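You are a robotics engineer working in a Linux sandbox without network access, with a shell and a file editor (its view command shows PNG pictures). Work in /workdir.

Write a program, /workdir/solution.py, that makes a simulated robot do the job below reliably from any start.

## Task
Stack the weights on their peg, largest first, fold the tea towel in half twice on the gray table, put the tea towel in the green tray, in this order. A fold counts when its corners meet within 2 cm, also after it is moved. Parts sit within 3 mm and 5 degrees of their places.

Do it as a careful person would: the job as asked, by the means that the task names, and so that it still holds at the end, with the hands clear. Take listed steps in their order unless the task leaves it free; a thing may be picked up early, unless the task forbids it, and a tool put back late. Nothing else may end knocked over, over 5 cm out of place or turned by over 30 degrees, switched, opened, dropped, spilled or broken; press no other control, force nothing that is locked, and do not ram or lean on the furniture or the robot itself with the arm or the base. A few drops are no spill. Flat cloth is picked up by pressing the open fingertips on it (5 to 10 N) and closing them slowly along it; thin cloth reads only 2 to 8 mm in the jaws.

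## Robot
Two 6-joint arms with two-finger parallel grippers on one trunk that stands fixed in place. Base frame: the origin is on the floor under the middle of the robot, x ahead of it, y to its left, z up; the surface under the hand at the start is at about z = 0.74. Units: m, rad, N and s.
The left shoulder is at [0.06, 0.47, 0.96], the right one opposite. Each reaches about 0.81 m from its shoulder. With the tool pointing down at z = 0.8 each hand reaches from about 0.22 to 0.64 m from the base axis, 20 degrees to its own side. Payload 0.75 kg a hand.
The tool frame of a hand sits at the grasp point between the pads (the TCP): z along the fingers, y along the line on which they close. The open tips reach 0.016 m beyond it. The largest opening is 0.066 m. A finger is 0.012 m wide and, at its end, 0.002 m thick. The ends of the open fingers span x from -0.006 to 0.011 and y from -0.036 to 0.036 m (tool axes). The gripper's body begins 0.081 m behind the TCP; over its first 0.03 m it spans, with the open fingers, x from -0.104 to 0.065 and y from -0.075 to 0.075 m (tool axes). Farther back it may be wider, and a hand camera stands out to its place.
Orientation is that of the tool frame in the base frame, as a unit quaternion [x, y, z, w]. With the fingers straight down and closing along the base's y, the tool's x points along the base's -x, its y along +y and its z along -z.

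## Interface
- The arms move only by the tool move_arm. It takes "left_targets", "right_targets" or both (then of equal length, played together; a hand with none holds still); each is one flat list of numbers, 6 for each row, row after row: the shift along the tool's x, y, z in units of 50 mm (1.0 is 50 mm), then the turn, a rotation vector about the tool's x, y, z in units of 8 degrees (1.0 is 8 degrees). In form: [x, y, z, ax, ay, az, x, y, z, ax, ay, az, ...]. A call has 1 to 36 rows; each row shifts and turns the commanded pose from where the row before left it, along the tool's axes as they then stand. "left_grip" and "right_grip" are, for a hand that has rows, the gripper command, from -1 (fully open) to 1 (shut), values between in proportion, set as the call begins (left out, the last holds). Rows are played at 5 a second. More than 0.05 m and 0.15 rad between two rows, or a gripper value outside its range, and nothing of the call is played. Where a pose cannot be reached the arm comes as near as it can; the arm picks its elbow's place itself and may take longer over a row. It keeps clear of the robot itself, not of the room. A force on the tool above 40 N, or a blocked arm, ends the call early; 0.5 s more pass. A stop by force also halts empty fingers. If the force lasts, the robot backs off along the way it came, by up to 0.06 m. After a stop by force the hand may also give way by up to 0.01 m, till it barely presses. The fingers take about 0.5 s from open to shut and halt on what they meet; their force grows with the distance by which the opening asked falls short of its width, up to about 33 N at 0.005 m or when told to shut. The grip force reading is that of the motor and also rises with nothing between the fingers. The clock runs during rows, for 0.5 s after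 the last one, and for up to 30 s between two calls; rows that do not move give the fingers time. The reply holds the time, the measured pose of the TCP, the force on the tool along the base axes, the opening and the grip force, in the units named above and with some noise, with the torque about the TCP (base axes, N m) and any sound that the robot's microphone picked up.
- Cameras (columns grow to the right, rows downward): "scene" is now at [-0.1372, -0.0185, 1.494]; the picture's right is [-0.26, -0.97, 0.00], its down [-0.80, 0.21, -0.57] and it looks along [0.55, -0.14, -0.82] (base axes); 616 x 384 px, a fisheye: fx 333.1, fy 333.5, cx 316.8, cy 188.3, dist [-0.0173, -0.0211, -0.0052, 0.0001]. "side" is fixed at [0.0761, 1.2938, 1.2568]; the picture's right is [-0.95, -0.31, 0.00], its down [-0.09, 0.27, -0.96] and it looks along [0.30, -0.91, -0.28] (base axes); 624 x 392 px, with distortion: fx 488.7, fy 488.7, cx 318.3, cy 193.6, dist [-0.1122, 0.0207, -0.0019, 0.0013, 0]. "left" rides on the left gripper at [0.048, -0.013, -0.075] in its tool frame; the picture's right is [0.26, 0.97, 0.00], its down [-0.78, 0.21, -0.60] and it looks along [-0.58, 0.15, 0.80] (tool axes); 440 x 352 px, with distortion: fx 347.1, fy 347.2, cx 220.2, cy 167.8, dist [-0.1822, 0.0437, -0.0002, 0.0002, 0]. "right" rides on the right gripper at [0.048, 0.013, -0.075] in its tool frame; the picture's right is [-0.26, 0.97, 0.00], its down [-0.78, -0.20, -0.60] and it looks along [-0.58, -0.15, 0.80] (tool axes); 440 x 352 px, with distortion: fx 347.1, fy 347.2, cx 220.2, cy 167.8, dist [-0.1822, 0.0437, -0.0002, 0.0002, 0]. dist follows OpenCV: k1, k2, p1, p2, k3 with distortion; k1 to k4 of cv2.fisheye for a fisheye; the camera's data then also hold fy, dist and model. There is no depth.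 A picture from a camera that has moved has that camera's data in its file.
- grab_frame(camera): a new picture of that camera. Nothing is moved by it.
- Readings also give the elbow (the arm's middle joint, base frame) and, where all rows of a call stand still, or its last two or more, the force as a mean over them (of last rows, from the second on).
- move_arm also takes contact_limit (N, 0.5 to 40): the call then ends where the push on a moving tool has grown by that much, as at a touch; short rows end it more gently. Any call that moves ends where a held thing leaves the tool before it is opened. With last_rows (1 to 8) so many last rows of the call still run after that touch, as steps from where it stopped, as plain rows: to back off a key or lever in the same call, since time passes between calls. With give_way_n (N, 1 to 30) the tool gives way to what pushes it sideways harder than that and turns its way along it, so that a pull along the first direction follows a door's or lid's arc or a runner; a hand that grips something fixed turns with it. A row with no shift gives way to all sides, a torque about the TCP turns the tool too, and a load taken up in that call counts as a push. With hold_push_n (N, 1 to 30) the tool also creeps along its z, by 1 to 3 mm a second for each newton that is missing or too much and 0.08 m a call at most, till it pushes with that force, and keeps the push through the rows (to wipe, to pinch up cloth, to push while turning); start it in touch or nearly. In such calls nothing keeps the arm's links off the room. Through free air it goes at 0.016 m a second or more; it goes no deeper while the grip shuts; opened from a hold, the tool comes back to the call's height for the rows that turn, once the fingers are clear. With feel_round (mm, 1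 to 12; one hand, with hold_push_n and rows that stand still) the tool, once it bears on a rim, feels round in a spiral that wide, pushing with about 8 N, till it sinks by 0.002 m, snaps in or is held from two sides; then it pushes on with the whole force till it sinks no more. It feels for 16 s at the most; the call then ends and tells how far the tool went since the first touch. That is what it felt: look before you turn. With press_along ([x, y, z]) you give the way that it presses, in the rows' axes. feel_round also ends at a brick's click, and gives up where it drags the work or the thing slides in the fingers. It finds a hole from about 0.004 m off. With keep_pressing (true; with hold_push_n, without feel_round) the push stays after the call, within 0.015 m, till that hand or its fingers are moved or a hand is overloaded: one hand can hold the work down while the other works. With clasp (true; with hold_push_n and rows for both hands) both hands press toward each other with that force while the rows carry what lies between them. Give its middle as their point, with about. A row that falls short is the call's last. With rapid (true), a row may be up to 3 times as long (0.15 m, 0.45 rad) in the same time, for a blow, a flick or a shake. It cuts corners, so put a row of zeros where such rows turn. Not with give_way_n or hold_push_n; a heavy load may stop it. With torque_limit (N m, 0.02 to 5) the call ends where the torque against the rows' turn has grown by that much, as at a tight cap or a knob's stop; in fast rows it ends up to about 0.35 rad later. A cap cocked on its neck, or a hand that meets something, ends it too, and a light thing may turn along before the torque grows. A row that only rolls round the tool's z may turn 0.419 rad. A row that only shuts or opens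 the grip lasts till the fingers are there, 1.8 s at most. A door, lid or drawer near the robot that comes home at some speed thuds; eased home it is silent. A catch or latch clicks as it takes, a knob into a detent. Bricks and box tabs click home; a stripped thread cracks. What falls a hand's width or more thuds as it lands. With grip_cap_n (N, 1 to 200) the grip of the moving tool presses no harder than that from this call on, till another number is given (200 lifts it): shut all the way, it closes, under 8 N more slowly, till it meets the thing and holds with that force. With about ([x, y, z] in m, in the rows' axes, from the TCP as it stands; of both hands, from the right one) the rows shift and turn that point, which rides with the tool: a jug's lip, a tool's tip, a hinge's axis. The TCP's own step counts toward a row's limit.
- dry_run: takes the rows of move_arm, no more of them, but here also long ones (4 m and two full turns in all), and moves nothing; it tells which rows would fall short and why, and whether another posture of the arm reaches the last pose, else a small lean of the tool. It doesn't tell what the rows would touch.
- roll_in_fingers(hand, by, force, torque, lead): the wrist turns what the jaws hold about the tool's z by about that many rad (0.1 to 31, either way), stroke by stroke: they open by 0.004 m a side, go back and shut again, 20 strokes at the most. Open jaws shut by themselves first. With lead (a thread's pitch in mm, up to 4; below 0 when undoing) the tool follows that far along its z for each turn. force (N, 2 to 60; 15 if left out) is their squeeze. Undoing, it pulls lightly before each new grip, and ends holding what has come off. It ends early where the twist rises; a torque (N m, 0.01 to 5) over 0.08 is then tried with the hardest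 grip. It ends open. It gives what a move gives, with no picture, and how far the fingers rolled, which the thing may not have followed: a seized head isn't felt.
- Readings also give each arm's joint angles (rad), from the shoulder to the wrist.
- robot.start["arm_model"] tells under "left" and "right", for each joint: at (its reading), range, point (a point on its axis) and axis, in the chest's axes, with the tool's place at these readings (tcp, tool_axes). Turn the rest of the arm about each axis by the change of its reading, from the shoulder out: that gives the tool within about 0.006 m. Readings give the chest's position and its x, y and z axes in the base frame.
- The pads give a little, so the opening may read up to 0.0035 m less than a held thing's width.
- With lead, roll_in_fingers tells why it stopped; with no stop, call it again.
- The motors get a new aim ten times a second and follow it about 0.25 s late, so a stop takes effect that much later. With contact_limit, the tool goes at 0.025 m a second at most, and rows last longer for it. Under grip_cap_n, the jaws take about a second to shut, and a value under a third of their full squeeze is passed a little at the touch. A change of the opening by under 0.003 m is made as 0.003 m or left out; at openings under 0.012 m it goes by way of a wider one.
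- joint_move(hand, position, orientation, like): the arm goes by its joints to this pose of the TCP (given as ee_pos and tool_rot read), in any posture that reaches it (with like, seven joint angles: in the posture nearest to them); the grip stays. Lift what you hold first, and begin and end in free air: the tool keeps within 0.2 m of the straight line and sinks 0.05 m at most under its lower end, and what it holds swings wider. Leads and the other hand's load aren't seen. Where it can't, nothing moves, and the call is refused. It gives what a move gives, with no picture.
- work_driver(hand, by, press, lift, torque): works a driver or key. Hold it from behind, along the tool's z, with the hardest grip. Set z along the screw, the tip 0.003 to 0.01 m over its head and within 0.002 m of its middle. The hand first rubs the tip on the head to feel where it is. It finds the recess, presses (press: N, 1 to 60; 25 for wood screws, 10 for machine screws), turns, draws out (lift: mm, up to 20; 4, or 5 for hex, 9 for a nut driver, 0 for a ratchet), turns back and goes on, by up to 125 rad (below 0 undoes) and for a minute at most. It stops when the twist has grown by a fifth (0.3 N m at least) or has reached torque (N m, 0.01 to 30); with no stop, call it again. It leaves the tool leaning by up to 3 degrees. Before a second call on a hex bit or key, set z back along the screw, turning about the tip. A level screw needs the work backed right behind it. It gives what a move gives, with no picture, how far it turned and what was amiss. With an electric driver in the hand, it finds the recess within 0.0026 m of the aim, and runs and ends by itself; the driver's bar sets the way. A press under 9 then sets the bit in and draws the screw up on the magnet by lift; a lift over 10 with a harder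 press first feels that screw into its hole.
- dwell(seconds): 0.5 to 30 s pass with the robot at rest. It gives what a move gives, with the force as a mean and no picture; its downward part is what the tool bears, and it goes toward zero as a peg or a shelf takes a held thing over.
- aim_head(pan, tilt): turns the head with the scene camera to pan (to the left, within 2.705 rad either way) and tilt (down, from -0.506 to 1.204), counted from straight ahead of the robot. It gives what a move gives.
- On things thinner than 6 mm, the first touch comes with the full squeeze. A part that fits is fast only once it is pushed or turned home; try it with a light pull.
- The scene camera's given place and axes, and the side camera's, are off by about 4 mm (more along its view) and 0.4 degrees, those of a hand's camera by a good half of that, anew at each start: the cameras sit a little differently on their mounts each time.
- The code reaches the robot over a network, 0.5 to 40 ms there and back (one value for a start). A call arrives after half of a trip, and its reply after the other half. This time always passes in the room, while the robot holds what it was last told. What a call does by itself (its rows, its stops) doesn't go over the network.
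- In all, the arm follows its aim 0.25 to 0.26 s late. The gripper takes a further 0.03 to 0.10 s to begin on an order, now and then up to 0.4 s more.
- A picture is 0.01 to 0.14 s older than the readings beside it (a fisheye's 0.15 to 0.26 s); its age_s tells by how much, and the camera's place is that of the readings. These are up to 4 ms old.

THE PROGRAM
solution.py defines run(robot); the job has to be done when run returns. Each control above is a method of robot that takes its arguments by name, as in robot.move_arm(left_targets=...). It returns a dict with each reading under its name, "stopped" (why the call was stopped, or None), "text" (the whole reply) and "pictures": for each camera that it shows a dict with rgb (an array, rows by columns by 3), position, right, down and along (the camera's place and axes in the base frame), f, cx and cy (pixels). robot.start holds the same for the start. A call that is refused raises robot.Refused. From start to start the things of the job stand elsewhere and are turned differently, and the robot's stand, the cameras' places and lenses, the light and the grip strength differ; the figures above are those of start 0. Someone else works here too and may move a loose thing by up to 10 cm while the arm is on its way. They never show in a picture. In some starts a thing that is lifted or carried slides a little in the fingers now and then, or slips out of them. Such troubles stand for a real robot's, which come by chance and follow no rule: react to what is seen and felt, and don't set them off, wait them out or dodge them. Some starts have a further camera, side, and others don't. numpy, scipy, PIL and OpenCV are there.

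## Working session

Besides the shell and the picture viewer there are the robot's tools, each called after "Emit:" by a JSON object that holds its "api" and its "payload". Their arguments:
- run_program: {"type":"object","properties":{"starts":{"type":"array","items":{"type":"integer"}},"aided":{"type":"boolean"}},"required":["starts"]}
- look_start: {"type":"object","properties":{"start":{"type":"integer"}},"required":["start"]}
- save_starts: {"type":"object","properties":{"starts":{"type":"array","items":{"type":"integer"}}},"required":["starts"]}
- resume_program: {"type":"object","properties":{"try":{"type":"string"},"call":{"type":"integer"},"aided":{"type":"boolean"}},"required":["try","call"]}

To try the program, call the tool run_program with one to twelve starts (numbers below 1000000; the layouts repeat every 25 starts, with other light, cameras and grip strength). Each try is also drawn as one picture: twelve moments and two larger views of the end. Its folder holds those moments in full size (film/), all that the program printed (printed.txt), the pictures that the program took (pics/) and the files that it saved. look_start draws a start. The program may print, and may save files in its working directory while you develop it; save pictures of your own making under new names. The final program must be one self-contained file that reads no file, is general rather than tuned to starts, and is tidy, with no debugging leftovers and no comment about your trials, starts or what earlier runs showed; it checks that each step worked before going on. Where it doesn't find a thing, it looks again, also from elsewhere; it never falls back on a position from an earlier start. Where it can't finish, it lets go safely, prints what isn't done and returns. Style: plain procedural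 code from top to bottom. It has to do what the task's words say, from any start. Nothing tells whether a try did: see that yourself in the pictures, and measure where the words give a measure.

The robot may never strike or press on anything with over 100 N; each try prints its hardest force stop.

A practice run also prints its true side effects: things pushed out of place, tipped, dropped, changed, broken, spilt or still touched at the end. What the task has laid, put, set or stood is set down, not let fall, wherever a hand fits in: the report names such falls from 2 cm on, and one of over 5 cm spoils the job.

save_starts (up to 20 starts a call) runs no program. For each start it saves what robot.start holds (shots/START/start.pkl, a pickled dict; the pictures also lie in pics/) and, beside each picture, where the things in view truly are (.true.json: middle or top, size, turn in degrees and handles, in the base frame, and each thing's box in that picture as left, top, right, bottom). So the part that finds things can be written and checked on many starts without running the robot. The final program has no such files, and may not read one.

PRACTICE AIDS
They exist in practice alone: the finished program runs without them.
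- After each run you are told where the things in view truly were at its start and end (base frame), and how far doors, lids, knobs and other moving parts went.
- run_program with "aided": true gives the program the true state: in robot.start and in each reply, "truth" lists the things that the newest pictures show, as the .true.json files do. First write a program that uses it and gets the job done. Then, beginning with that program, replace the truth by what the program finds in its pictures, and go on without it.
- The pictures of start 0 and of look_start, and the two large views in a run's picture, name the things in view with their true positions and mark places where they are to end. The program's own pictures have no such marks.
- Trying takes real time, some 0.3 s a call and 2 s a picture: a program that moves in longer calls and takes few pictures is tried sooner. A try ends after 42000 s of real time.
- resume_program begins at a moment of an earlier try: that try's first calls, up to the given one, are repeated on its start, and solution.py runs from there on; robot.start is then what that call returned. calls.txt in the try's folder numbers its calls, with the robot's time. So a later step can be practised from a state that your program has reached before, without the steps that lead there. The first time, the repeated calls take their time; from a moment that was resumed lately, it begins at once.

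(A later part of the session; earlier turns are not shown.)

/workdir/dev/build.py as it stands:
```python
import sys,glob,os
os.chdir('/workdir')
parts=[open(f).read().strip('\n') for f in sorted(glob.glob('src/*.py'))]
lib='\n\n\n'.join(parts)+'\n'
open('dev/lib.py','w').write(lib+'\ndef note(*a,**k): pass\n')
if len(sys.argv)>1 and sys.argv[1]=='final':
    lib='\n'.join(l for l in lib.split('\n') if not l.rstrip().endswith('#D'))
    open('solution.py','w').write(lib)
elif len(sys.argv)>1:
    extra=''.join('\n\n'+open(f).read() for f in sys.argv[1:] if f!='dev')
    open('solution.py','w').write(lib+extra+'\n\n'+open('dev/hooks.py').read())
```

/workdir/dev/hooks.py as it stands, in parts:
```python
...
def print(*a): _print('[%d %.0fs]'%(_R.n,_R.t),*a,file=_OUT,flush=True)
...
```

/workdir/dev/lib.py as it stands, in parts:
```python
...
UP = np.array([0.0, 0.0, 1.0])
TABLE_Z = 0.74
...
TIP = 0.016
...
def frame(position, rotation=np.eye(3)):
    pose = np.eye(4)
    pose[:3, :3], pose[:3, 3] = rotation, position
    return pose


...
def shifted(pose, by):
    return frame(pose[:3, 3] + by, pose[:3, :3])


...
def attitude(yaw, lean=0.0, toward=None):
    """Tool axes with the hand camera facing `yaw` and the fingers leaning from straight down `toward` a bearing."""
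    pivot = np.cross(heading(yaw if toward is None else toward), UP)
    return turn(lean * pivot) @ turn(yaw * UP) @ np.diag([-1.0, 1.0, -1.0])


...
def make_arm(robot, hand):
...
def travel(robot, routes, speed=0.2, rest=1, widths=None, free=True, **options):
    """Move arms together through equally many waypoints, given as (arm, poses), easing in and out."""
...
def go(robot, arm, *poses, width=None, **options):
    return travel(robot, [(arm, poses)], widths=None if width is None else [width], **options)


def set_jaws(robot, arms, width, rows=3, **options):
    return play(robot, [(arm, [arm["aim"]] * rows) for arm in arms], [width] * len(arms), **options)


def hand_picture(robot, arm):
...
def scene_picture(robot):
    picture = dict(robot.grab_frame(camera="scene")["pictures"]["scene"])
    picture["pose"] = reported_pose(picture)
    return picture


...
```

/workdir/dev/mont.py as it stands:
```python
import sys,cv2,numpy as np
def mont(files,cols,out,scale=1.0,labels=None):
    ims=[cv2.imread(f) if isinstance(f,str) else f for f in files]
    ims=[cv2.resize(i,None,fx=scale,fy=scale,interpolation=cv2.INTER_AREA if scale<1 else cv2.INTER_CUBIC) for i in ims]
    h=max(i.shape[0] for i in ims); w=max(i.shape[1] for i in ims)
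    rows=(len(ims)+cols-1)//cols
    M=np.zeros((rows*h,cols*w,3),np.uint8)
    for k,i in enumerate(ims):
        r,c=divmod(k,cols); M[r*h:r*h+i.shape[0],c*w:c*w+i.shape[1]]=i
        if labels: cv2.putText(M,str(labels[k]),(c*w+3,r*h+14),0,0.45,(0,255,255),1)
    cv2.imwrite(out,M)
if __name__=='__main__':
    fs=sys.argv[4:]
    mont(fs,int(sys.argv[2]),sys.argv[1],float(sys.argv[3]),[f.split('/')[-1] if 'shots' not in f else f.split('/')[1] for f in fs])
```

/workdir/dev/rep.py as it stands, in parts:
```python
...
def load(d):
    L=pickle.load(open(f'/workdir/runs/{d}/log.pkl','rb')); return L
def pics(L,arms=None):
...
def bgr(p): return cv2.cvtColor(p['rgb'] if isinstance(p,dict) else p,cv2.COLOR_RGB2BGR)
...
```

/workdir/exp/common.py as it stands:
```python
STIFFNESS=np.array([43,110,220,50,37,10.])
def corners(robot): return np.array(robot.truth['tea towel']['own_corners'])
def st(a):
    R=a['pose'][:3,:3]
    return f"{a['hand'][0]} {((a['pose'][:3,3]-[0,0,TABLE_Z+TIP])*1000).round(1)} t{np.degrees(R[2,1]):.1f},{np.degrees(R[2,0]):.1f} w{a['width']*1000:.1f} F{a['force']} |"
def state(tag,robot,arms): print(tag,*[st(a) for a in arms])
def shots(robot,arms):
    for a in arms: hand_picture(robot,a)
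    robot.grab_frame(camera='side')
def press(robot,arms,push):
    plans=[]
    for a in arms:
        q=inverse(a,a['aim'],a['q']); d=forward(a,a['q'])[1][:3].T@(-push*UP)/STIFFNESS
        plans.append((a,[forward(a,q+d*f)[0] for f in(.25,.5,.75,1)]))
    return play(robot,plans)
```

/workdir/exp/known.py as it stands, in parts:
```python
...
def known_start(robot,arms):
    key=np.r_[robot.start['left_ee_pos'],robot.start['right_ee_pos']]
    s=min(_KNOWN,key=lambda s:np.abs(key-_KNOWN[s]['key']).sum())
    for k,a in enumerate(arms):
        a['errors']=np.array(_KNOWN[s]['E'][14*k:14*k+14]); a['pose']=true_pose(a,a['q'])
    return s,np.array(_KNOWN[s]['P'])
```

View /workdir/view/c2.png

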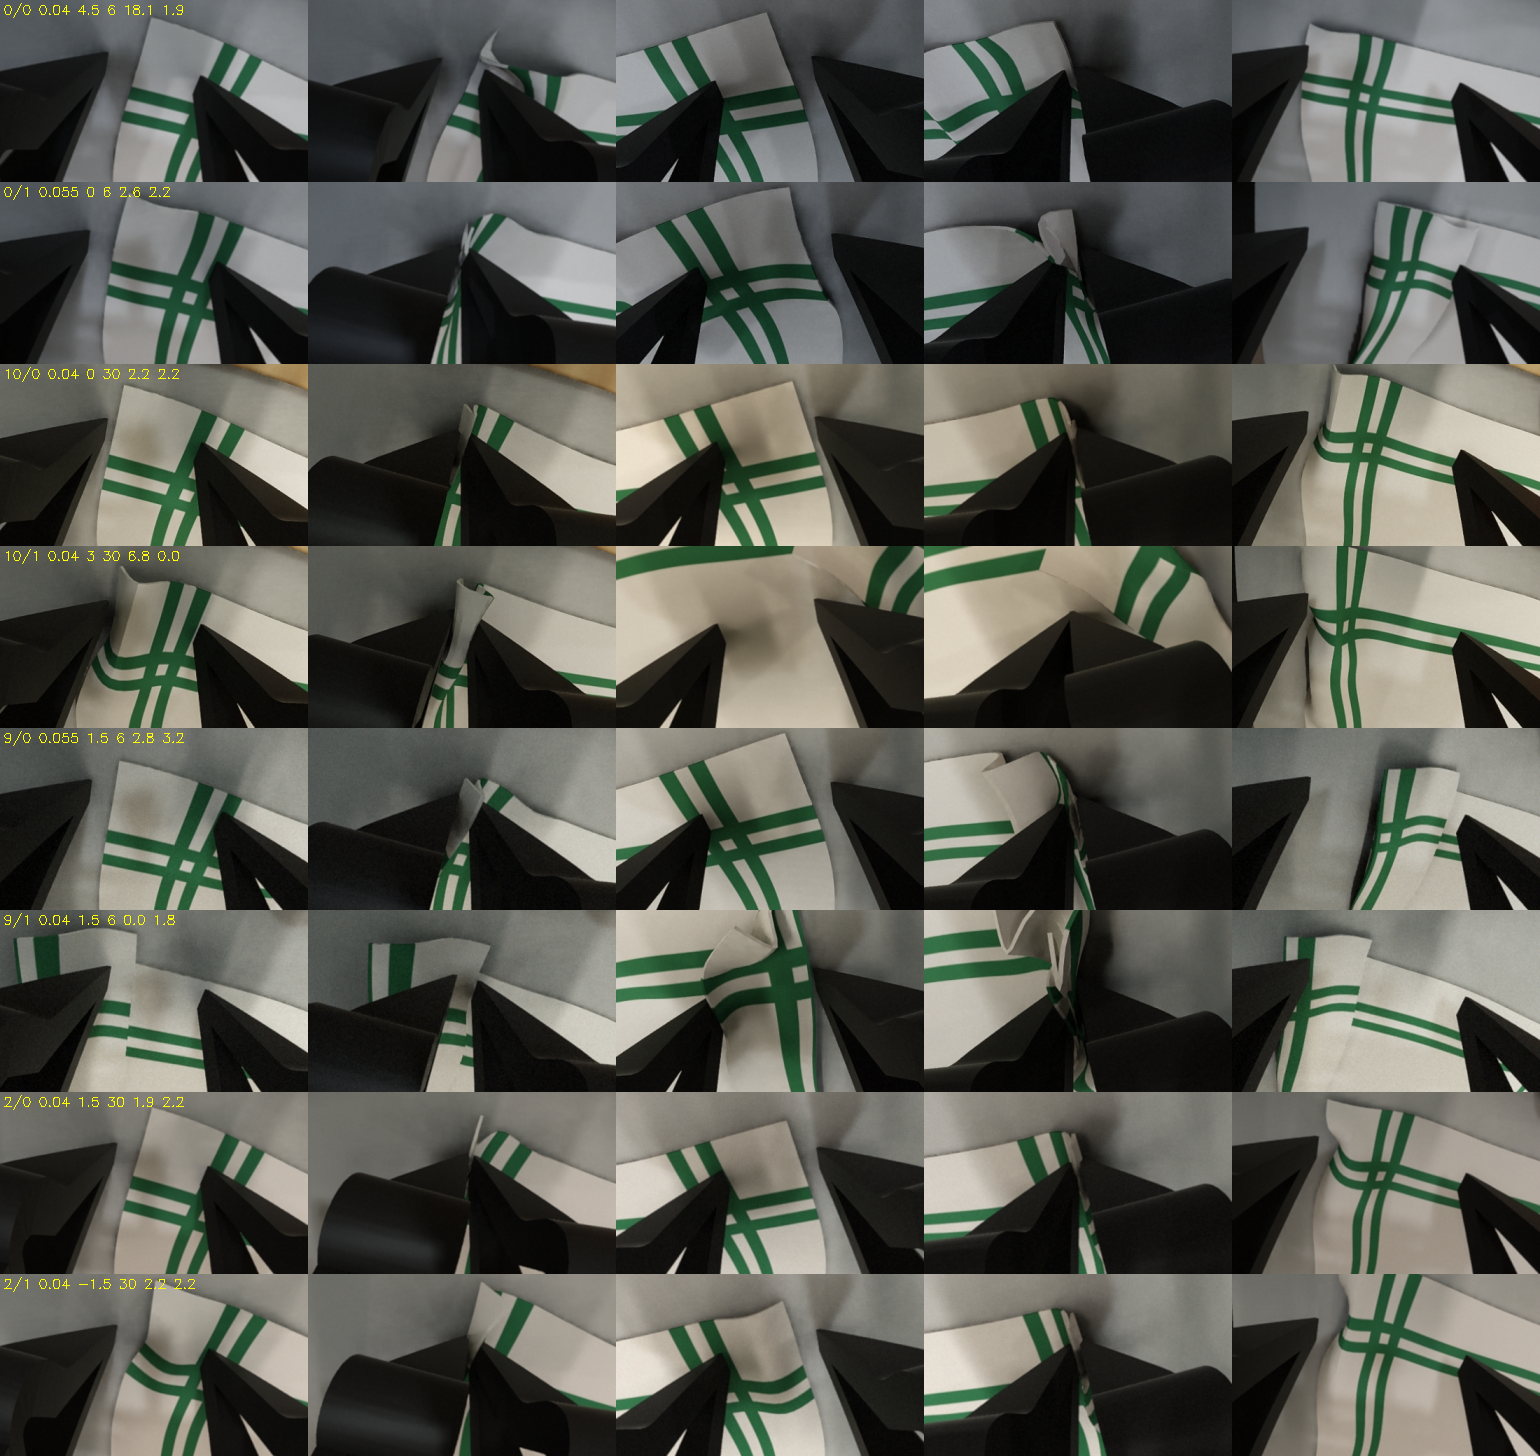

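```bash
cd /workdir
sed -i 's/\[43,110,220,50,37,10.\]/[43,265,227,78,37,10.]/' exp/common.py && cat > exp/cloth3.py <<'E'
def tips(p,R): return frame(np.asarray(p)+TABLE_Z*UP-TIP*R[:,2],R)
def rel(robot):
    C=corners(robot); return (np.array([C[0]-C[3],C[1]-C[2]])*1000).round().tolist(),(C[2:,:2]*1000).round().tolist()
def run(robot):
    arms=[make_arm(robot,h) for h in('left','right')]
    s,SP=known_start(robot,arms)
    C0=corners(robot)
    W={0:(.034,.034),10:(.04,.04),9:(.034,.034),2:(.04,.04),7:(.03,.03),24:(.03,.03)}[s]
    RS=[attitude(-np.pi/2),attitude(np.pi/2)]
    P=[np.array([c[0]+w/2-.008,c[1]-sd*.028,0]) for c,sd,w in zip(C0[:2],(1,-1),W)]
    def mv(offs,**k): return travel(robot,[(a,[tips(p+o,R) for o in offs]) for a,p,R in zip(arms,P,RS)],**k)
    mv([UP*.1],widths=W); mv([UP*.004],speed=.08)
    press(robot,arms,10); state('press',robot,arms)
    set_jaws(robot,arms,0,rows=1,grip_cap_n=30); state('shut ',robot,arms)
    shots(robot,arms)
    C=corners(robot)
    mv([[0,0,.04]],speed=.1)
    for p in P: p[0]=.232
    mv([[0,0,.12]],speed=.12); shots(robot,arms); print('dragged',rel(robot))
    C=corners(robot); F=[C[3],C[2]]
    for p,f in zip(P,F): p[0]=f[0]-.158
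    mv([[0,0,.14],[.05,0,.11]],speed=.12); shots(robot,arms); print('apex',rel(robot))
    C=corners(robot); F=[C[3],C[2]]
    P[:]=[np.array([f[0]-(w-.008),f[1]-sd*.028,0]) for f,sd,w in zip(F,(1,-1),W)]
    mv([[-.025,0,.05],[0,0,.009]],speed=.1); state('down',robot,arms); shots(robot,arms); print('down',rel(robot))
    set_jaws(robot,arms,.03,rows=1); shots(robot,arms); print('open',rel(robot))
    travel(robot,[(a,[tips(p+[d,0,.009],R)]) for a,p,R,d in zip(arms,P,RS,(0,.04) if s in(0,10,24) else(.04,0))],speed=.06); shots(robot,arms); print('swept',rel(robot))
    travel(robot,[(a,[shifted(a['pose'],UP*.06)]) for a in arms],speed=.08)
    mv([UP*.09],widths=[.066]*2); shots(robot,arms); print('end',rel(robot))
E
python3 dev/build.py exp/known.py exp/common.py exp/cloth3.py
```

```text
(no output)
```

Emit:
{"api": "run_program", "payload": {"starts": [0,10,9,2,7,24], "aided": true}}

```text
start 0: the program ran to its end; ended at 24 s after 33 calls; force stops 0; side effects: none; picture: runs/010_start0/film.png
truly, at the start (base frame, m): peg stand middle [0.592, 0.283, 0.795], turned -162.0 degrees; blue pattern weight middle [0.38, 0.424, 0.756], turned 70.0 degrees; orange pattern weight middle [0.428, 0.293, 0.756], turned 91.0 degrees; purple pattern weight middle [0.285, 0.287, 0.754], turned -162.0 degrees; yellow pattern weight middle [0.531, 0.411, 0.756], turned -64.0 degrees; red pattern weight middle [0.619, 0.416, 0.747], turned -62.0 degrees; tea towel middle [0.482, -0.017, 0.741], its own corners [[0.321, 0.213, 0.741], [0.322, -0.23, 0.741], [0.637, -0.24, 0.742], [0.637, 0.203, 0.741]], 100% lying open; gray table top [0.632, -0.18, 0.74], turned 90.0 degrees; linen tray top [0.487, -0.432, 0.744], turned -101.0 degrees; weights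 board middle [0.442, 0.338, 0.744], turned 91.0 degrees
truly, at the end (base frame, m): peg stand middle [0.592, 0.283, 0.795], turned -162.0 degrees; blue pattern weight middle [0.38, 0.424, 0.756], turned 70.0 degrees; orange pattern weight middle [0.428, 0.293, 0.756], turned 91.0 degrees; purple pattern weight middle [0.285, 0.287, 0.754], turned -162.0 degrees; yellow pattern weight middle [0.531, 0.411, 0.756], turned -64.0 degrees; red pattern weight middle [0.619, 0.416, 0.747], turned -62.0 degrees; tea towel middle [0.472, -0.016, 0.741], its own corners [[0.317, 0.21, 0.741], [0.316, -0.226, 0.741], [0.626, -0.239, 0.742], [0.623, 0.204, 0.741]], 100% lying open; gray table top [0.632, -0.18, 0.74], turned 90.0 degrees; linen tray top [0.487, -0.432, 0.744], turned -101.0 degrees; weights board middle [0.442, 0.338, 0.744], turned 91.0 degrees; green tray middle [0.487, -0.432, 0.755], turned -101.0 degrees; foam pad middle [0.627, 0.175, 0.433], turned -90.0 degrees; foam pad middle [0.627, 0.09, 0.433], turned -90.0 degrees; thread stand board middle [0.672, -0.18, 0.433], turned -90.0 degrees; spindle middle [0.787, 0.205, 0.474], turned -90.0 degrees; spindle middle [0.787, 0.165, 0.474], turned -90.0 degrees

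start 10: the program ran to its end; ended at 28 s after 33 calls; force stops 0; side effects: none; picture: runs/010_start10/film.png
truly, at the start (base frame, m): peg stand middle [0.617, 0.24, 0.792], turned -57.0 degrees; blue pattern weight middle [0.453, 0.34, 0.756], turned 21.0 degrees; orange pattern weight middle [0.442, 0.24, 0.754], turned 91.0 degrees; purple pattern weight middle [0.294, 0.302, 0.754], turned 67.0 degrees; yellow pattern weight middle [0.615, 0.379, 0.752], turned -8.0 degrees; red pattern weight middle [0.538, 0.448, 0.753], turned -175.0 degrees; tea towel middle [0.471, -0.003, 0.741], its own corners [[0.309, 0.227, 0.741], [0.311, -0.217, 0.741], [0.627, -0.226, 0.742], [0.625, 0.217, 0.741]], 100% lying open; gray table top [0.632, -0.18, 0.74], turned 90.0 degrees; linen tray top [0.613, -0.431, 0.744], turned -102.0 degrees
truly, at the end (base frame, m): peg stand middle [0.615, 0.238, 0.792], turned -57.0 degrees; blue pattern weight middle [0.453, 0.34, 0.756], turned 21.0 degrees; orange pattern weight middle [0.442, 0.24, 0.754], turned 91.0 degrees; purple pattern weight middle [0.294, 0.302, 0.754], turned 67.0 degrees; yellow pattern weight middle [0.615, 0.379, 0.752], turned -8.0 degrees; red pattern weight middle [0.538, 0.448, 0.753], turned -175.0 degrees; tea towel middle [0.397, -0.009, 0.743], its own corners [[0.438, 0.209, 0.746], [0.433, -0.221, 0.757], [0.468, -0.228, 0.742], [0.469, 0.212, 0.741]], 49% lying open; gray table top [0.632, -0.18, 0.74], turned 90.0 degrees; linen tray top [0.613, -0.431, 0.744], turned -102.0 degrees; weights board middle [0.451, 0.343, 0.744], turned 92.0 degrees; green tray middle [0.613, -0.431, 0.755], turned -102.0 degrees

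start 9: the program ran to its end; ended at 25 s after 33 calls; force stops 0; side effects: none; picture: runs/010_start9/film.png
truly, at the start (base frame, m): peg stand middle [0.317, 0.406, 0.795], turned -172.0 degrees; blue pattern weight middle [0.456, 0.31, 0.756], turned -177.0 degrees; orange pattern weight middle [0.614, 0.393, 0.753], turned 12.0 degrees; purple pattern weight middle [0.338, 0.278, 0.756], turned -174.0 degrees; yellow pattern weight middle [0.613, 0.316, 0.753], turned -90.0 degrees; red pattern weight middle [0.427, 0.252, 0.756], turned -97.0 degrees; tea towel middle [0.479, -0.013, 0.741], its own corners [[0.314, 0.214, 0.741], [0.323, -0.229, 0.741], [0.638, -0.233, 0.742], [0.63, 0.209, 0.741]], 100% lying open; gray table top [0.632, -0.18, 0.74], turned 90.0 degrees; linen tray top [0.591, -0.407, 0.744], turned -66.0 degrees; weights board middle [0.452, 0.345, 0.744], turned 90.0 degrees
truly, at the end (base frame, m): peg stand middle [0.317, 0.406, 0.795], turned -172.0 degrees; blue pattern weight middle [0.456, 0.31, 0.756], turned -177.0 degrees; orange pattern weight middle [0.614, 0.393, 0.753], turned 12.0 degrees; purple pattern weight middle [0.338, 0.278, 0.756], turned -174.0 degrees; yellow pattern weight middle [0.613, 0.316, 0.753], turned -90.0 degrees; red pattern weight middle [0.427, 0.252, 0.756], turned -97.0 degrees; tea towel middle [0.434, -0.104, 0.745], its own corners [[0.455, 0.095, 0.757], [0.441, -0.308, 0.743], [0.463, -0.315, 0.768], [0.573, 0.094, 0.741]], 54% lying open; gray table top [0.632, -0.18, 0.74], turned 90.0 degrees; linen tray top [0.591, -0.407, 0.744], turned -66.0 degrees; green tray middle [0.591, -0.407, 0.755], turned -66.0 degrees; weights board middle [0.452, 0.345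, 0.744], turned 90.0 degrees

start 2: the program ran to its end; ended at 24 s after 33 calls; force stops 0; side effects: none; picture: runs/010_start2/film.png
truly, at the start (base frame, m): peg stand middle [0.672, 0.369, 0.793], turned 82.0 degrees; blue pattern weight middle [0.34, 0.391, 0.753], turned 134.0 degrees; orange pattern weight middle [0.497, 0.255, 0.756], turned -150.0 degrees; purple pattern weight middle [0.423, 0.314, 0.756], turned -87.0 degrees; yellow pattern weight middle [0.49, 0.383, 0.756], turned 88.0 degrees; red pattern weight middle [0.546, 0.4, 0.756], turned 56.0 degrees; tea towel middle [0.557, -0.019, 0.741], its own corners [[0.396, 0.211, 0.741], [0.397, -0.232, 0.741], [0.712, -0.242, 0.742], [0.712, 0.201, 0.741]], 100% lying open; gray table top [0.682, -0.18, 0.74], turned 90.0 degrees; linen tray top [0.644, -0.425, 0.744], turned -99.0 degrees; weights board middle [0.503, 0.338, 0.744], turned 88.0 degrees
truly, at the end (base frame, m): peg stand middle [0.672, 0.369, 0.793], turned 82.0 degrees; blue pattern weight middle [0.34, 0.391, 0.753], turned 134.0 degrees; orange pattern weight middle [0.497, 0.255, 0.756], turned -150.0 degrees; purple pattern weight middle [0.423, 0.314, 0.756], turned -87.0 degrees; yellow pattern weight middle [0.49, 0.383, 0.756], turned 88.0 degrees; red pattern weight middle [0.546, 0.4, 0.756], turned 56.0 degrees; tea towel middle [0.39, -0.022, 0.743], its own corners [[0.434, 0.2, 0.746], [0.42, -0.235, 0.746], [0.463, -0.242, 0.742], [0.458, 0.2, 0.741]], 51% lying open; gray table top [0.682, -0.18, 0.74], turned 90.0 degrees; linen tray top [0.644, -0.425, 0.744], turned -99.0 degrees; weights board middle [0.503, 0.338, 0.744], turned 88.0 degrees; green tray middle [0.644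, -0.425, 0.755], turned -99.0 degrees

start 7: the program ran to its end; ended at 25 s after 33 calls; force stops 0; side effects: none; picture: runs/010_start7/film.png
truly, at the start (base frame, m): peg stand middle [0.614, 0.397, 0.793], turned 98.0 degrees; blue pattern weight middle [0.425, 0.473, 0.756], turned -80.0 degrees; orange pattern weight middle [0.384, 0.398, 0.756], turned 10.0 degrees; purple pattern weight middle [0.352, 0.486, 0.756], turned -63.0 degrees; yellow pattern weight middle [0.485, 0.329, 0.752], turned 12.0 degrees; red pattern weight middle [0.546, 0.526, 0.756], turned 92.0 degrees; tea towel middle [0.471, 0.097, 0.741], its own corners [[0.309, 0.327, 0.741], [0.311, -0.116, 0.741], [0.627, -0.126, 0.742], [0.625, 0.318, 0.741]], 100% lying open; gray table top [0.632, -0.08, 0.74], turned 90.0 degrees; linen tray top [0.494, -0.308, 0.744], turned -109.0 degrees; weights board middle [0.446, 0.438, 0.744], turned 92.0 degrees
truly, at the end (base frame, m): peg stand middle [0.614, 0.397, 0.793], turned 98.0 degrees; blue pattern weight middle [0.425, 0.473, 0.756], turned -80.0 degrees; orange pattern weight middle [0.384, 0.398, 0.756], turned 10.0 degrees; purple pattern weight middle [0.352, 0.486, 0.756], turned -63.0 degrees; yellow pattern weight middle [0.485, 0.329, 0.752], turned 11.0 degrees; red pattern weight middle [0.546, 0.526, 0.756], turned 92.0 degrees; tea towel middle [0.461, 0.095, 0.741], its own corners [[0.302, 0.326, 0.741], [0.304, -0.115, 0.741], [0.612, -0.129, 0.742], [0.617, 0.313, 0.741]], 100% lying open; gray table top [0.632, -0.08, 0.74], turned 90.0 degrees; linen tray top [0.494, -0.308, 0.744], turned -109.0 degrees; green tray middle [0.494, -0.308, 0.755], turned -109.0 degrees;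 weights board middle [0.446, 0.438, 0.744], turned 92.0 degrees

start 24: the program ran to its end; ended at 24 s after 33 calls; force stops 0; side effects: none; picture: runs/010_start24/film.png
truly, at the start (base frame, m): peg stand middle [0.591, 0.307, 0.795], turned 87.0 degrees; blue pattern weight middle [0.301, 0.292, 0.756], turned 16.0 degrees; orange pattern weight middle [0.465, 0.177, 0.756], turned 170.0 degrees; purple pattern weight middle [0.366, 0.218, 0.756], turned 107.0 degrees; yellow pattern weight middle [0.292, 0.181, 0.755], turned -12.0 degrees; red pattern weight middle [0.578, 0.192, 0.756], turned 101.0 degrees; tea towel middle [0.466, -0.12, 0.741], its own corners [[0.305, 0.11, 0.741], [0.306, -0.333, 0.741], [0.622, -0.343, 0.742], [0.62, 0.1, 0.741]], 100% lying open; gray table top [0.632, -0.28, 0.74], turned 90.0 degrees; linen tray top [0.553, -0.553, 0.744], turned -90.0 degrees; weights board middle [0.447, 0.244, 0.744], turned 89.0 degrees
truly, at the end (base frame, m): peg stand middle [0.591, 0.307, 0.795], turned 87.0 degrees; blue pattern weight middle [0.301, 0.292, 0.756], turned 16.0 degrees; orange pattern weight middle [0.465, 0.177, 0.756], turned 170.0 degrees; purple pattern weight middle [0.366, 0.218, 0.756], turned 107.0 degrees; yellow pattern weight middle [0.292, 0.181, 0.755], turned -12.0 degrees; red pattern weight middle [0.578, 0.192, 0.756], turned 101.0 degrees; tea towel middle [0.453, -0.119, 0.741], its own corners [[0.3, 0.106, 0.741], [0.294, -0.329, 0.741], [0.607, -0.342, 0.742], [0.604, 0.101, 0.741]], 100% lying open; gray table top [0.632, -0.28, 0.74], turned 90.0 degrees; linen tray top [0.553, -0.553, 0.744], turned -90.0 degrees; weights board middle [0.447, 0.244, 0.744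], turned 89.0 degrees; green tray middle [0.553, -0.553, 0.755], turned -90.0 degrees
```

```bash
cd /workdir && for s in 0 9 7 24; do echo == $s; head -3 runs/010_start$s/out.txt | cut -c1-170; done; for s in 10 2; do echo == $s; cat runs/010_start$s/out.txt | sed 's/\.0\([],]\)/\1/g' | cut -c1-170; done; python3 - <<'E'
import sys,glob; sys.path.insert(0,'dev')
from rep import *
ims=[];lab=[]
for s in (10,2):
    L=load(f'010_start{s}'); arms,P=pics(L)
    for h in('left','right'):
        Q=[p for p in P if p['hand']==h]
        for k in (2,3,4,5,6): ims.append(bgr(Q[k])[:280]); lab.append(f'{s} {h} '+['shut','drag','apex','down','open','swept','end'][k])
for s in (0,9,7,24):
    L=load(f'010_start{s}'); arms,P=pics(L)
    for p in P[:2]: ims.append(bgr(p)[:280]); lab.append(f'{s} shut')
mont(ims,5,'view/c3.png',.7,lab)
E
```

```text
== 0
[3 7s] press l [328.9 185.6   2.5] t0.3,0.0 w34.0 F[ 1.2 -1.1 10.1] | r [ 331.9 -203.3    3. ] t0.0,-0.1 w34.0 F[ 1.3  0.6 11.8] |
[4 8s] shut  l [328.3 185.7   2.2] t-0.1,0.2 w0.0 F[ 0.3 -0.8 12.8] | r [ 331.4 -203.     2.9] t0.1,-0.1 w0.0 F[ 2.6  3.5 15.2] |
[12 12s] dragged ([[-306.0, 6.0, 0.0], [-310.0, 13.0, -1.0]], [[626.0, -239.0], [623.0, 204.0]])
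== 9
[3 8s] press l [317.8 189.7  -1.3] t-0.6,0.8 w34.2 F[ 0.6 -1.   5.4] | r [ 333.2 -199.5    5.8] t-0.2,-0.3 w33.8 F[ 0.5  0.7 14.2] |
[4 8s] shut  l [318.  190.2  -1.5] t-0.5,0.9 w0.0 F[ 0.3 -1.3  7.7] | r [ 332.2 -199.5    5.8] t-0.1,-0.2 w8.4 F[-2.6 -1.6 19.5] |
[12 12s] dragged ([[-305.0, 80.0, 0.0], [-253.0, 84.0, 101.0]], [[476.0, -309.0], [579.0, 105.0]])
== 7
[3 8s] press l [312.3 300.9   0.4] t-0.5,0.5 w30.1 F[ 1.9 -1.1  2.3] | r [317.7 -89.6   1.7] t-0.2,0.1 w30.1 F[ 0.8  2.2 10.9] |
[4 9s] shut  l [312.  301.1   0.3] t-0.5,0.5 w0.0 F[0.5 0.8 2.1] | r [317.5 -90.4   1.6] t-0.1,0.3 w0.0 F[ 1.5  2.  11.2] |
[12 12s] dragged ([[-315.0, 13.0, 0.0], [-308.0, 14.0, -1.0]], [[612.0, -129.0], [617.0, 313.0]])
== 24
[3 8s] press l [311.1  82.4   1.4] t0.2,0.2 w30.0 F[ 1.  -2.9 12.5] | r [ 311.1 -306.5    0.6] t0.4,0.2 w30.0 F[0.6 0.4 3.7] |
[4 8s] shut  l [311.   82.6   1.5] t0.2,0.2 w0.0 F[ 2.5 -2.5 14.3] | r [ 310.8 -306.3    0.5] t0.4,0.1 w0.0 F[2.  0.9 7.7] |
[12 12s] dragged ([[-304.0, 5.0, 0.0], [-313.0, 13.0, -1.0]], [[607.0, -342.0], [604.0, 101.0]])
== 10
[3 8s] press l [320.  202.6  -0.3] t-0,0.6 w40.3 F[ 2.4 -0.6 13.9] | r [ 321.7 -192.3    2.3] t0.2,0.3 w40.1 F[3.  2.7 6.7] |
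[4 13s] shut  l [319.4 202.9   0.1] t-0.2,0.6 w2.3 F[ 1.2 -1.2 15.5] | r [ 321.1 -192.4    2.1] t0.3,0.3 w2.9 F[ 1.5  2.8 10.7] |
[12 17s] dragged ([[-232, 7, 116], [-231, 21, 117]], [[467, -230], [469, 213]])
[16 19s] apex ([[-101, 5, 111], [-101, 20, 107]], [[466, -230], [469, 213]])
[17 22s] down l [438.1 184.6  11.6] t0,-0.1 w2.2 F[-4.   3.8  1.6] | r [ 434.4 -199.6   10.9] t-0.2,-0.3 w2.7 F[ 0.6 -0.7  0.6] |
[20 22s] down ([[-24, -8, 11], [-28, 9, 7]], [[468, -228], [469, 212]])
[24 23s] open ([[-29, -3, 5], [-39, 6, 8]], [[468, -228], [469, 212]])
[28 24s] swept ([[-31, -3, 5], [-34, 7, 15]], [[468, -228], [469, 212]])
[33 28s] end ([[-31, -3, 5], [-35, 7, 15]], [[468, -228], [469, 212]])
[33 28s] real 128 s, cpu 1 s
== 2
[3 7s] press l [406.4 185.1   0.8] t0.1,0.5 w40.3 F[ 0.4 -0.5  9.8] | r [ 406.5 -206.7   -0.4] t0.5,0.3 w40.3 F[1.5 1.5 7.4] |
[4 8s] shut  l [406.5 185.8   1. ] t-0.1,0.6 w2.2 F[-0.5  1.5 11.5] | r [ 406.4 -206.8   -0.6] t0.5,0.3 w2.2 F[1.4 0.6 7.7] |
[12 13s] dragged ([[-231, 9, 115], [-228, 15, 117]], [[463, -242], [461, 201]])
[16 15s] apex ([[-108, 3, 109], [-107, 15, 110]], [[463, -242], [459, 201]])
[17 17s] down l [429.2 173.9  11. ] t0.3,-0.2 w2.6 F[-3.9  2.1  1.6] | r [ 429.8 -212.3   11.3] t0.1,0.1 w2.2 F[-4.  -2.2  2.6] |
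[20 17s] down ([[-30, -2, 8], [-32, 10, 10]], [[463, -242], [458, 200]])
[24 19s] open ([[-41, -1, 2], [-40, 7, 8]], [[463, -242], [458, 200]])
[28 21s] swept ([[-3, -3, 7], [-41, 7, 3]], [[463, -242], [458, 200]])
[33 24s] end ([[-24, 0, 5], [-43, 7, 4]], [[463, -242], [458, 200]])
[33 24s] real 107 s, cpu 1 s
```

View /workdir/view/c3.png

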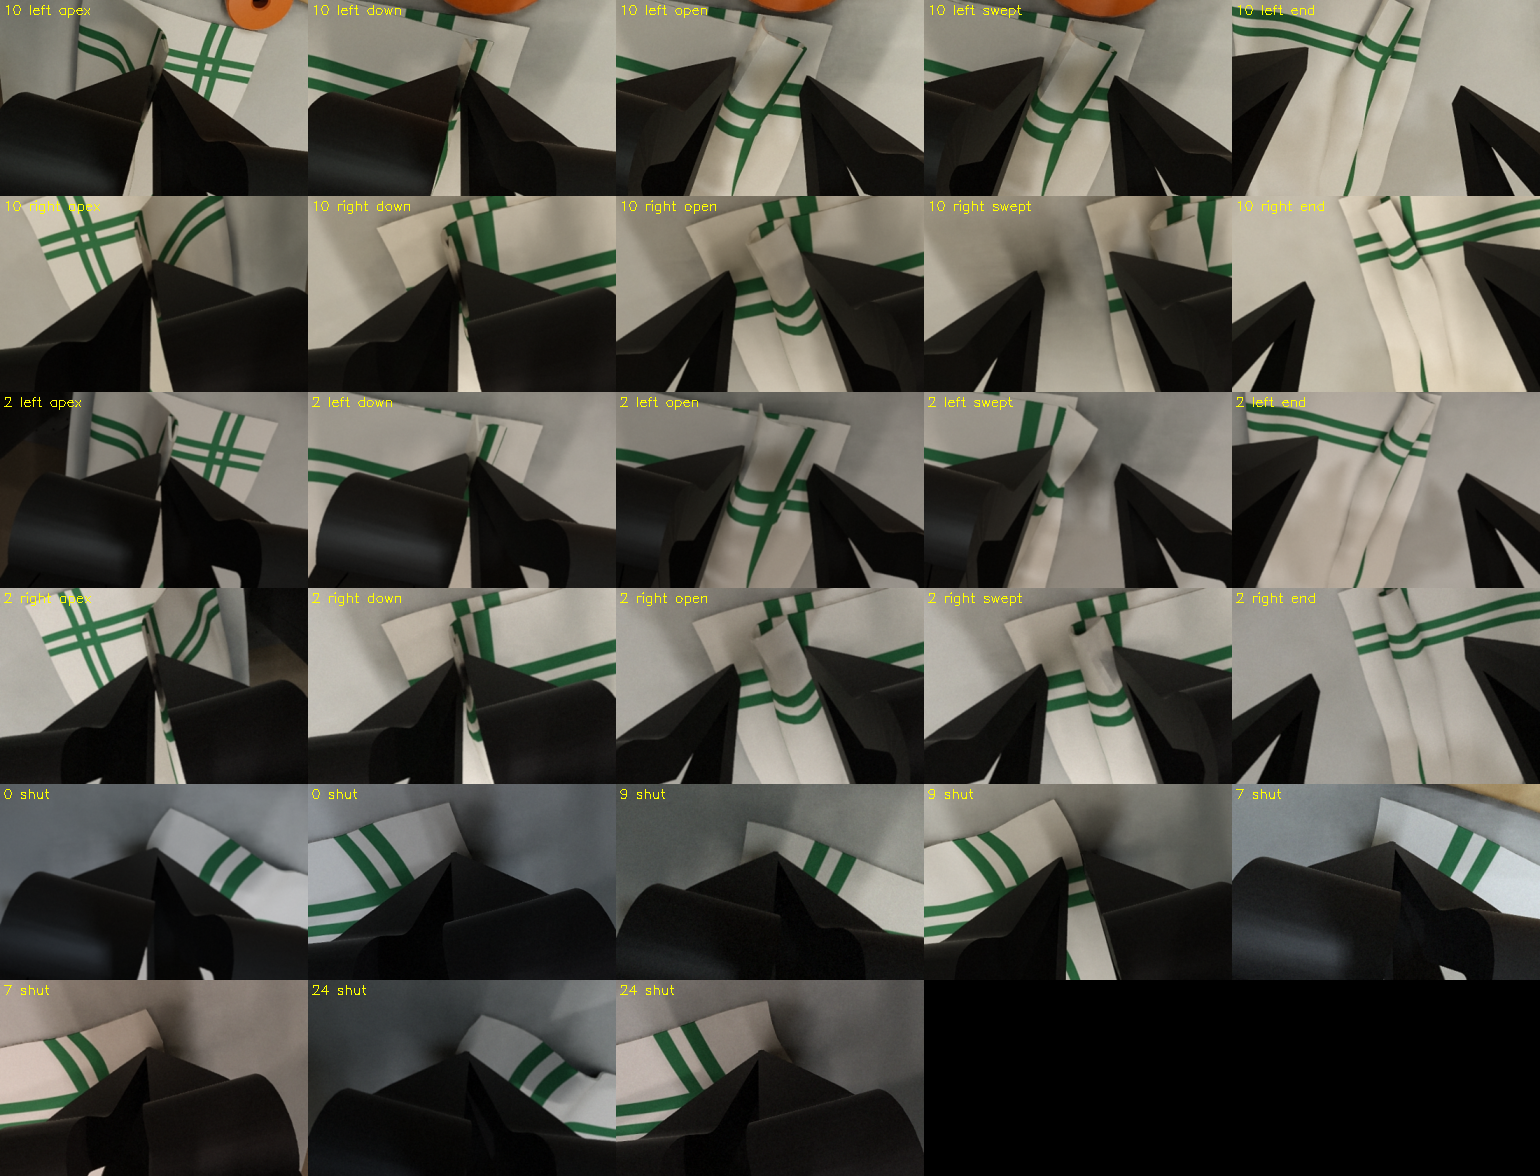

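```bash
cd /workdir
cat >> exp/common.py <<'E'
def tips(p,R): return frame(np.asarray(p)+TABLE_Z*UP-R@[.003,0,TIP],R)
def rel(robot):
    C=corners(robot); return (np.array([C[0]-C[3],C[1]-C[2]])*1000).round().astype(int).tolist(),((C-[0,0,.74])*1000).round().astype(int).tolist(),robot.truth['tea towel']['top_z'],robot.truth['tea towel']['lies_open']
E
cat > exp/cloth4.py <<'E'
def run(robot):
    arms=[make_arm(robot,h) for h in('left','right')]
    s,SP=known_start(robot,arms)
    robot.aim_head(pan=0.0,tilt=0.88)
    C0=corners(robot)
    w={0:.032,10:.032,9:.036,2:.04,7:.063,24:.048}[s]
    RS=[attitude(-np.pi/2),attitude(np.pi/2)]
    P=[(C0[0]+C0[3])/2*[1,1,0]-[0,.032,0],(C0[1]+C0[2])/2*[1,1,0]+[0,.032,0]]
    A=arms
    def mv(offs,**k): return travel(robot,[(a,[tips(p+o,R) for o in offs]) for a,p,R in zip(A,P,RS)],**k)
    def look(tag): shots(robot,arms); scene_picture(robot); print(tag,rel(robot))
    def pinch(h):
        mv([UP*.1],widths=[w,w]); mv([UP*(h+.003)],speed=.08)
        press(robot,A,12); state('press',robot,A); [hand_picture(robot,a) for a in A]
        set_jaws(robot,A,0,rows=1,grip_cap_n=30); state('shut ',robot,A); [hand_picture(robot,a) for a in A]
    pinch(.001)
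    if min(a['width'] for a in A)<.001: return
    mv([[0,0,.19]],speed=.1); look('up')
    for p in P: p[0]=.30
    mv([[-.02,0,.19],[0,0,.16],[.04,0,.135],[.16,0,.025],[.18,0,.008]],speed=.1); state('down',robot,A); look('down')
    set_jaws(robot,A,.066,rows=1); mv([UP*.08],speed=.1); look('fold1')
    C=corners(robot); m=C.mean(0)*[1,1,0]+[.078,0,0]
    k=int(m[1]<0); A=[arms[k]]; P=[m]; RS=[attitude(0)]; o=arms[1-k]; sd=(1,-1)[1-k]
    go(robot,o,frame([.27,m[1]+sd*.28,TABLE_Z+.17],attitude(-sd*1.1,.6)))
    pinch(.003)
    if min(a['width'] for a in A)<.001: return
    mv([[0,0,.12]],speed=.1); look('half')
    mv([[0,0,.25]],speed=.1); look('up')
    mv([[0,-sd*.02,.225],[0,-sd*.06,.195],[0,-sd*.15,.11]],speed=.1); look('half')
    mv([[0,-sd*.235,.028],[0,-sd*.255,.012]],speed=.1); state('down',robot,A); look('down')
    set_jaws(robot,A,.066,rows=1); mv([UP*.08,[-.08,sd*.1,.2]],speed=.1); look('fold2')
E
python3 dev/build.py exp/known.py exp/common.py exp/cloth4.py
python3 - <<'E'
import json
for s in (0,10,9,2,7,24):
    import glob
    T={t['name']:t for t in json.load(open(glob.glob(f'/workdir/shots/{s}/pics/*scene*.true.json')[0]))['things']}
    print(s,T['tea towel']['centre'],T['linen tray']['top'],T['linen tray']['yaw'])
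E
```

```text
0 [0.482, -0.017, 0.741] [0.487, -0.432, 0.744] -101.0
10 [0.471, -0.003, 0.741] [0.613, -0.431, 0.744] -102.0
9 [0.479, -0.013, 0.741] [0.591, -0.407, 0.744] -66.0
2 [0.557, -0.019, 0.741] [0.644, -0.425, 0.744] -99.0
7 [0.471, 0.097, 0.741] [0.494, -0.308, 0.744] -109.0
24 [0.466, -0.12, 0.741] [0.553, -0.553, 0.744] -90.0
```

```bash
cd /workdir && python3 - <<'E'
s=open('exp/cloth4.py').read()
i=s.index("    mv([[0,-sd*.02")
s=s[:i]+'''    P=[m+[0,.13,0]]
    mv([[0,0,.25],[0,-.02,.225],[0,-.06,.195],[0,-.15,.11]],speed=.1); look('half')
    if k==0: RS=[attitude(0,.3,-1.2)]
    mv([[0,-.235,.028],[0,-.255,.012]],speed=.1); state('down',robot,A); look('down')
    set_jaws(robot,A,.066,rows=1); mv([UP*.08,[-.08,.1,.2]],speed=.1); look('fold2')
'''
open('exp/cloth4.py','w').write(s)
E
python3 dev/build.py exp/known.py exp/common.py exp/cloth4.py
```

```text
(no output)
```

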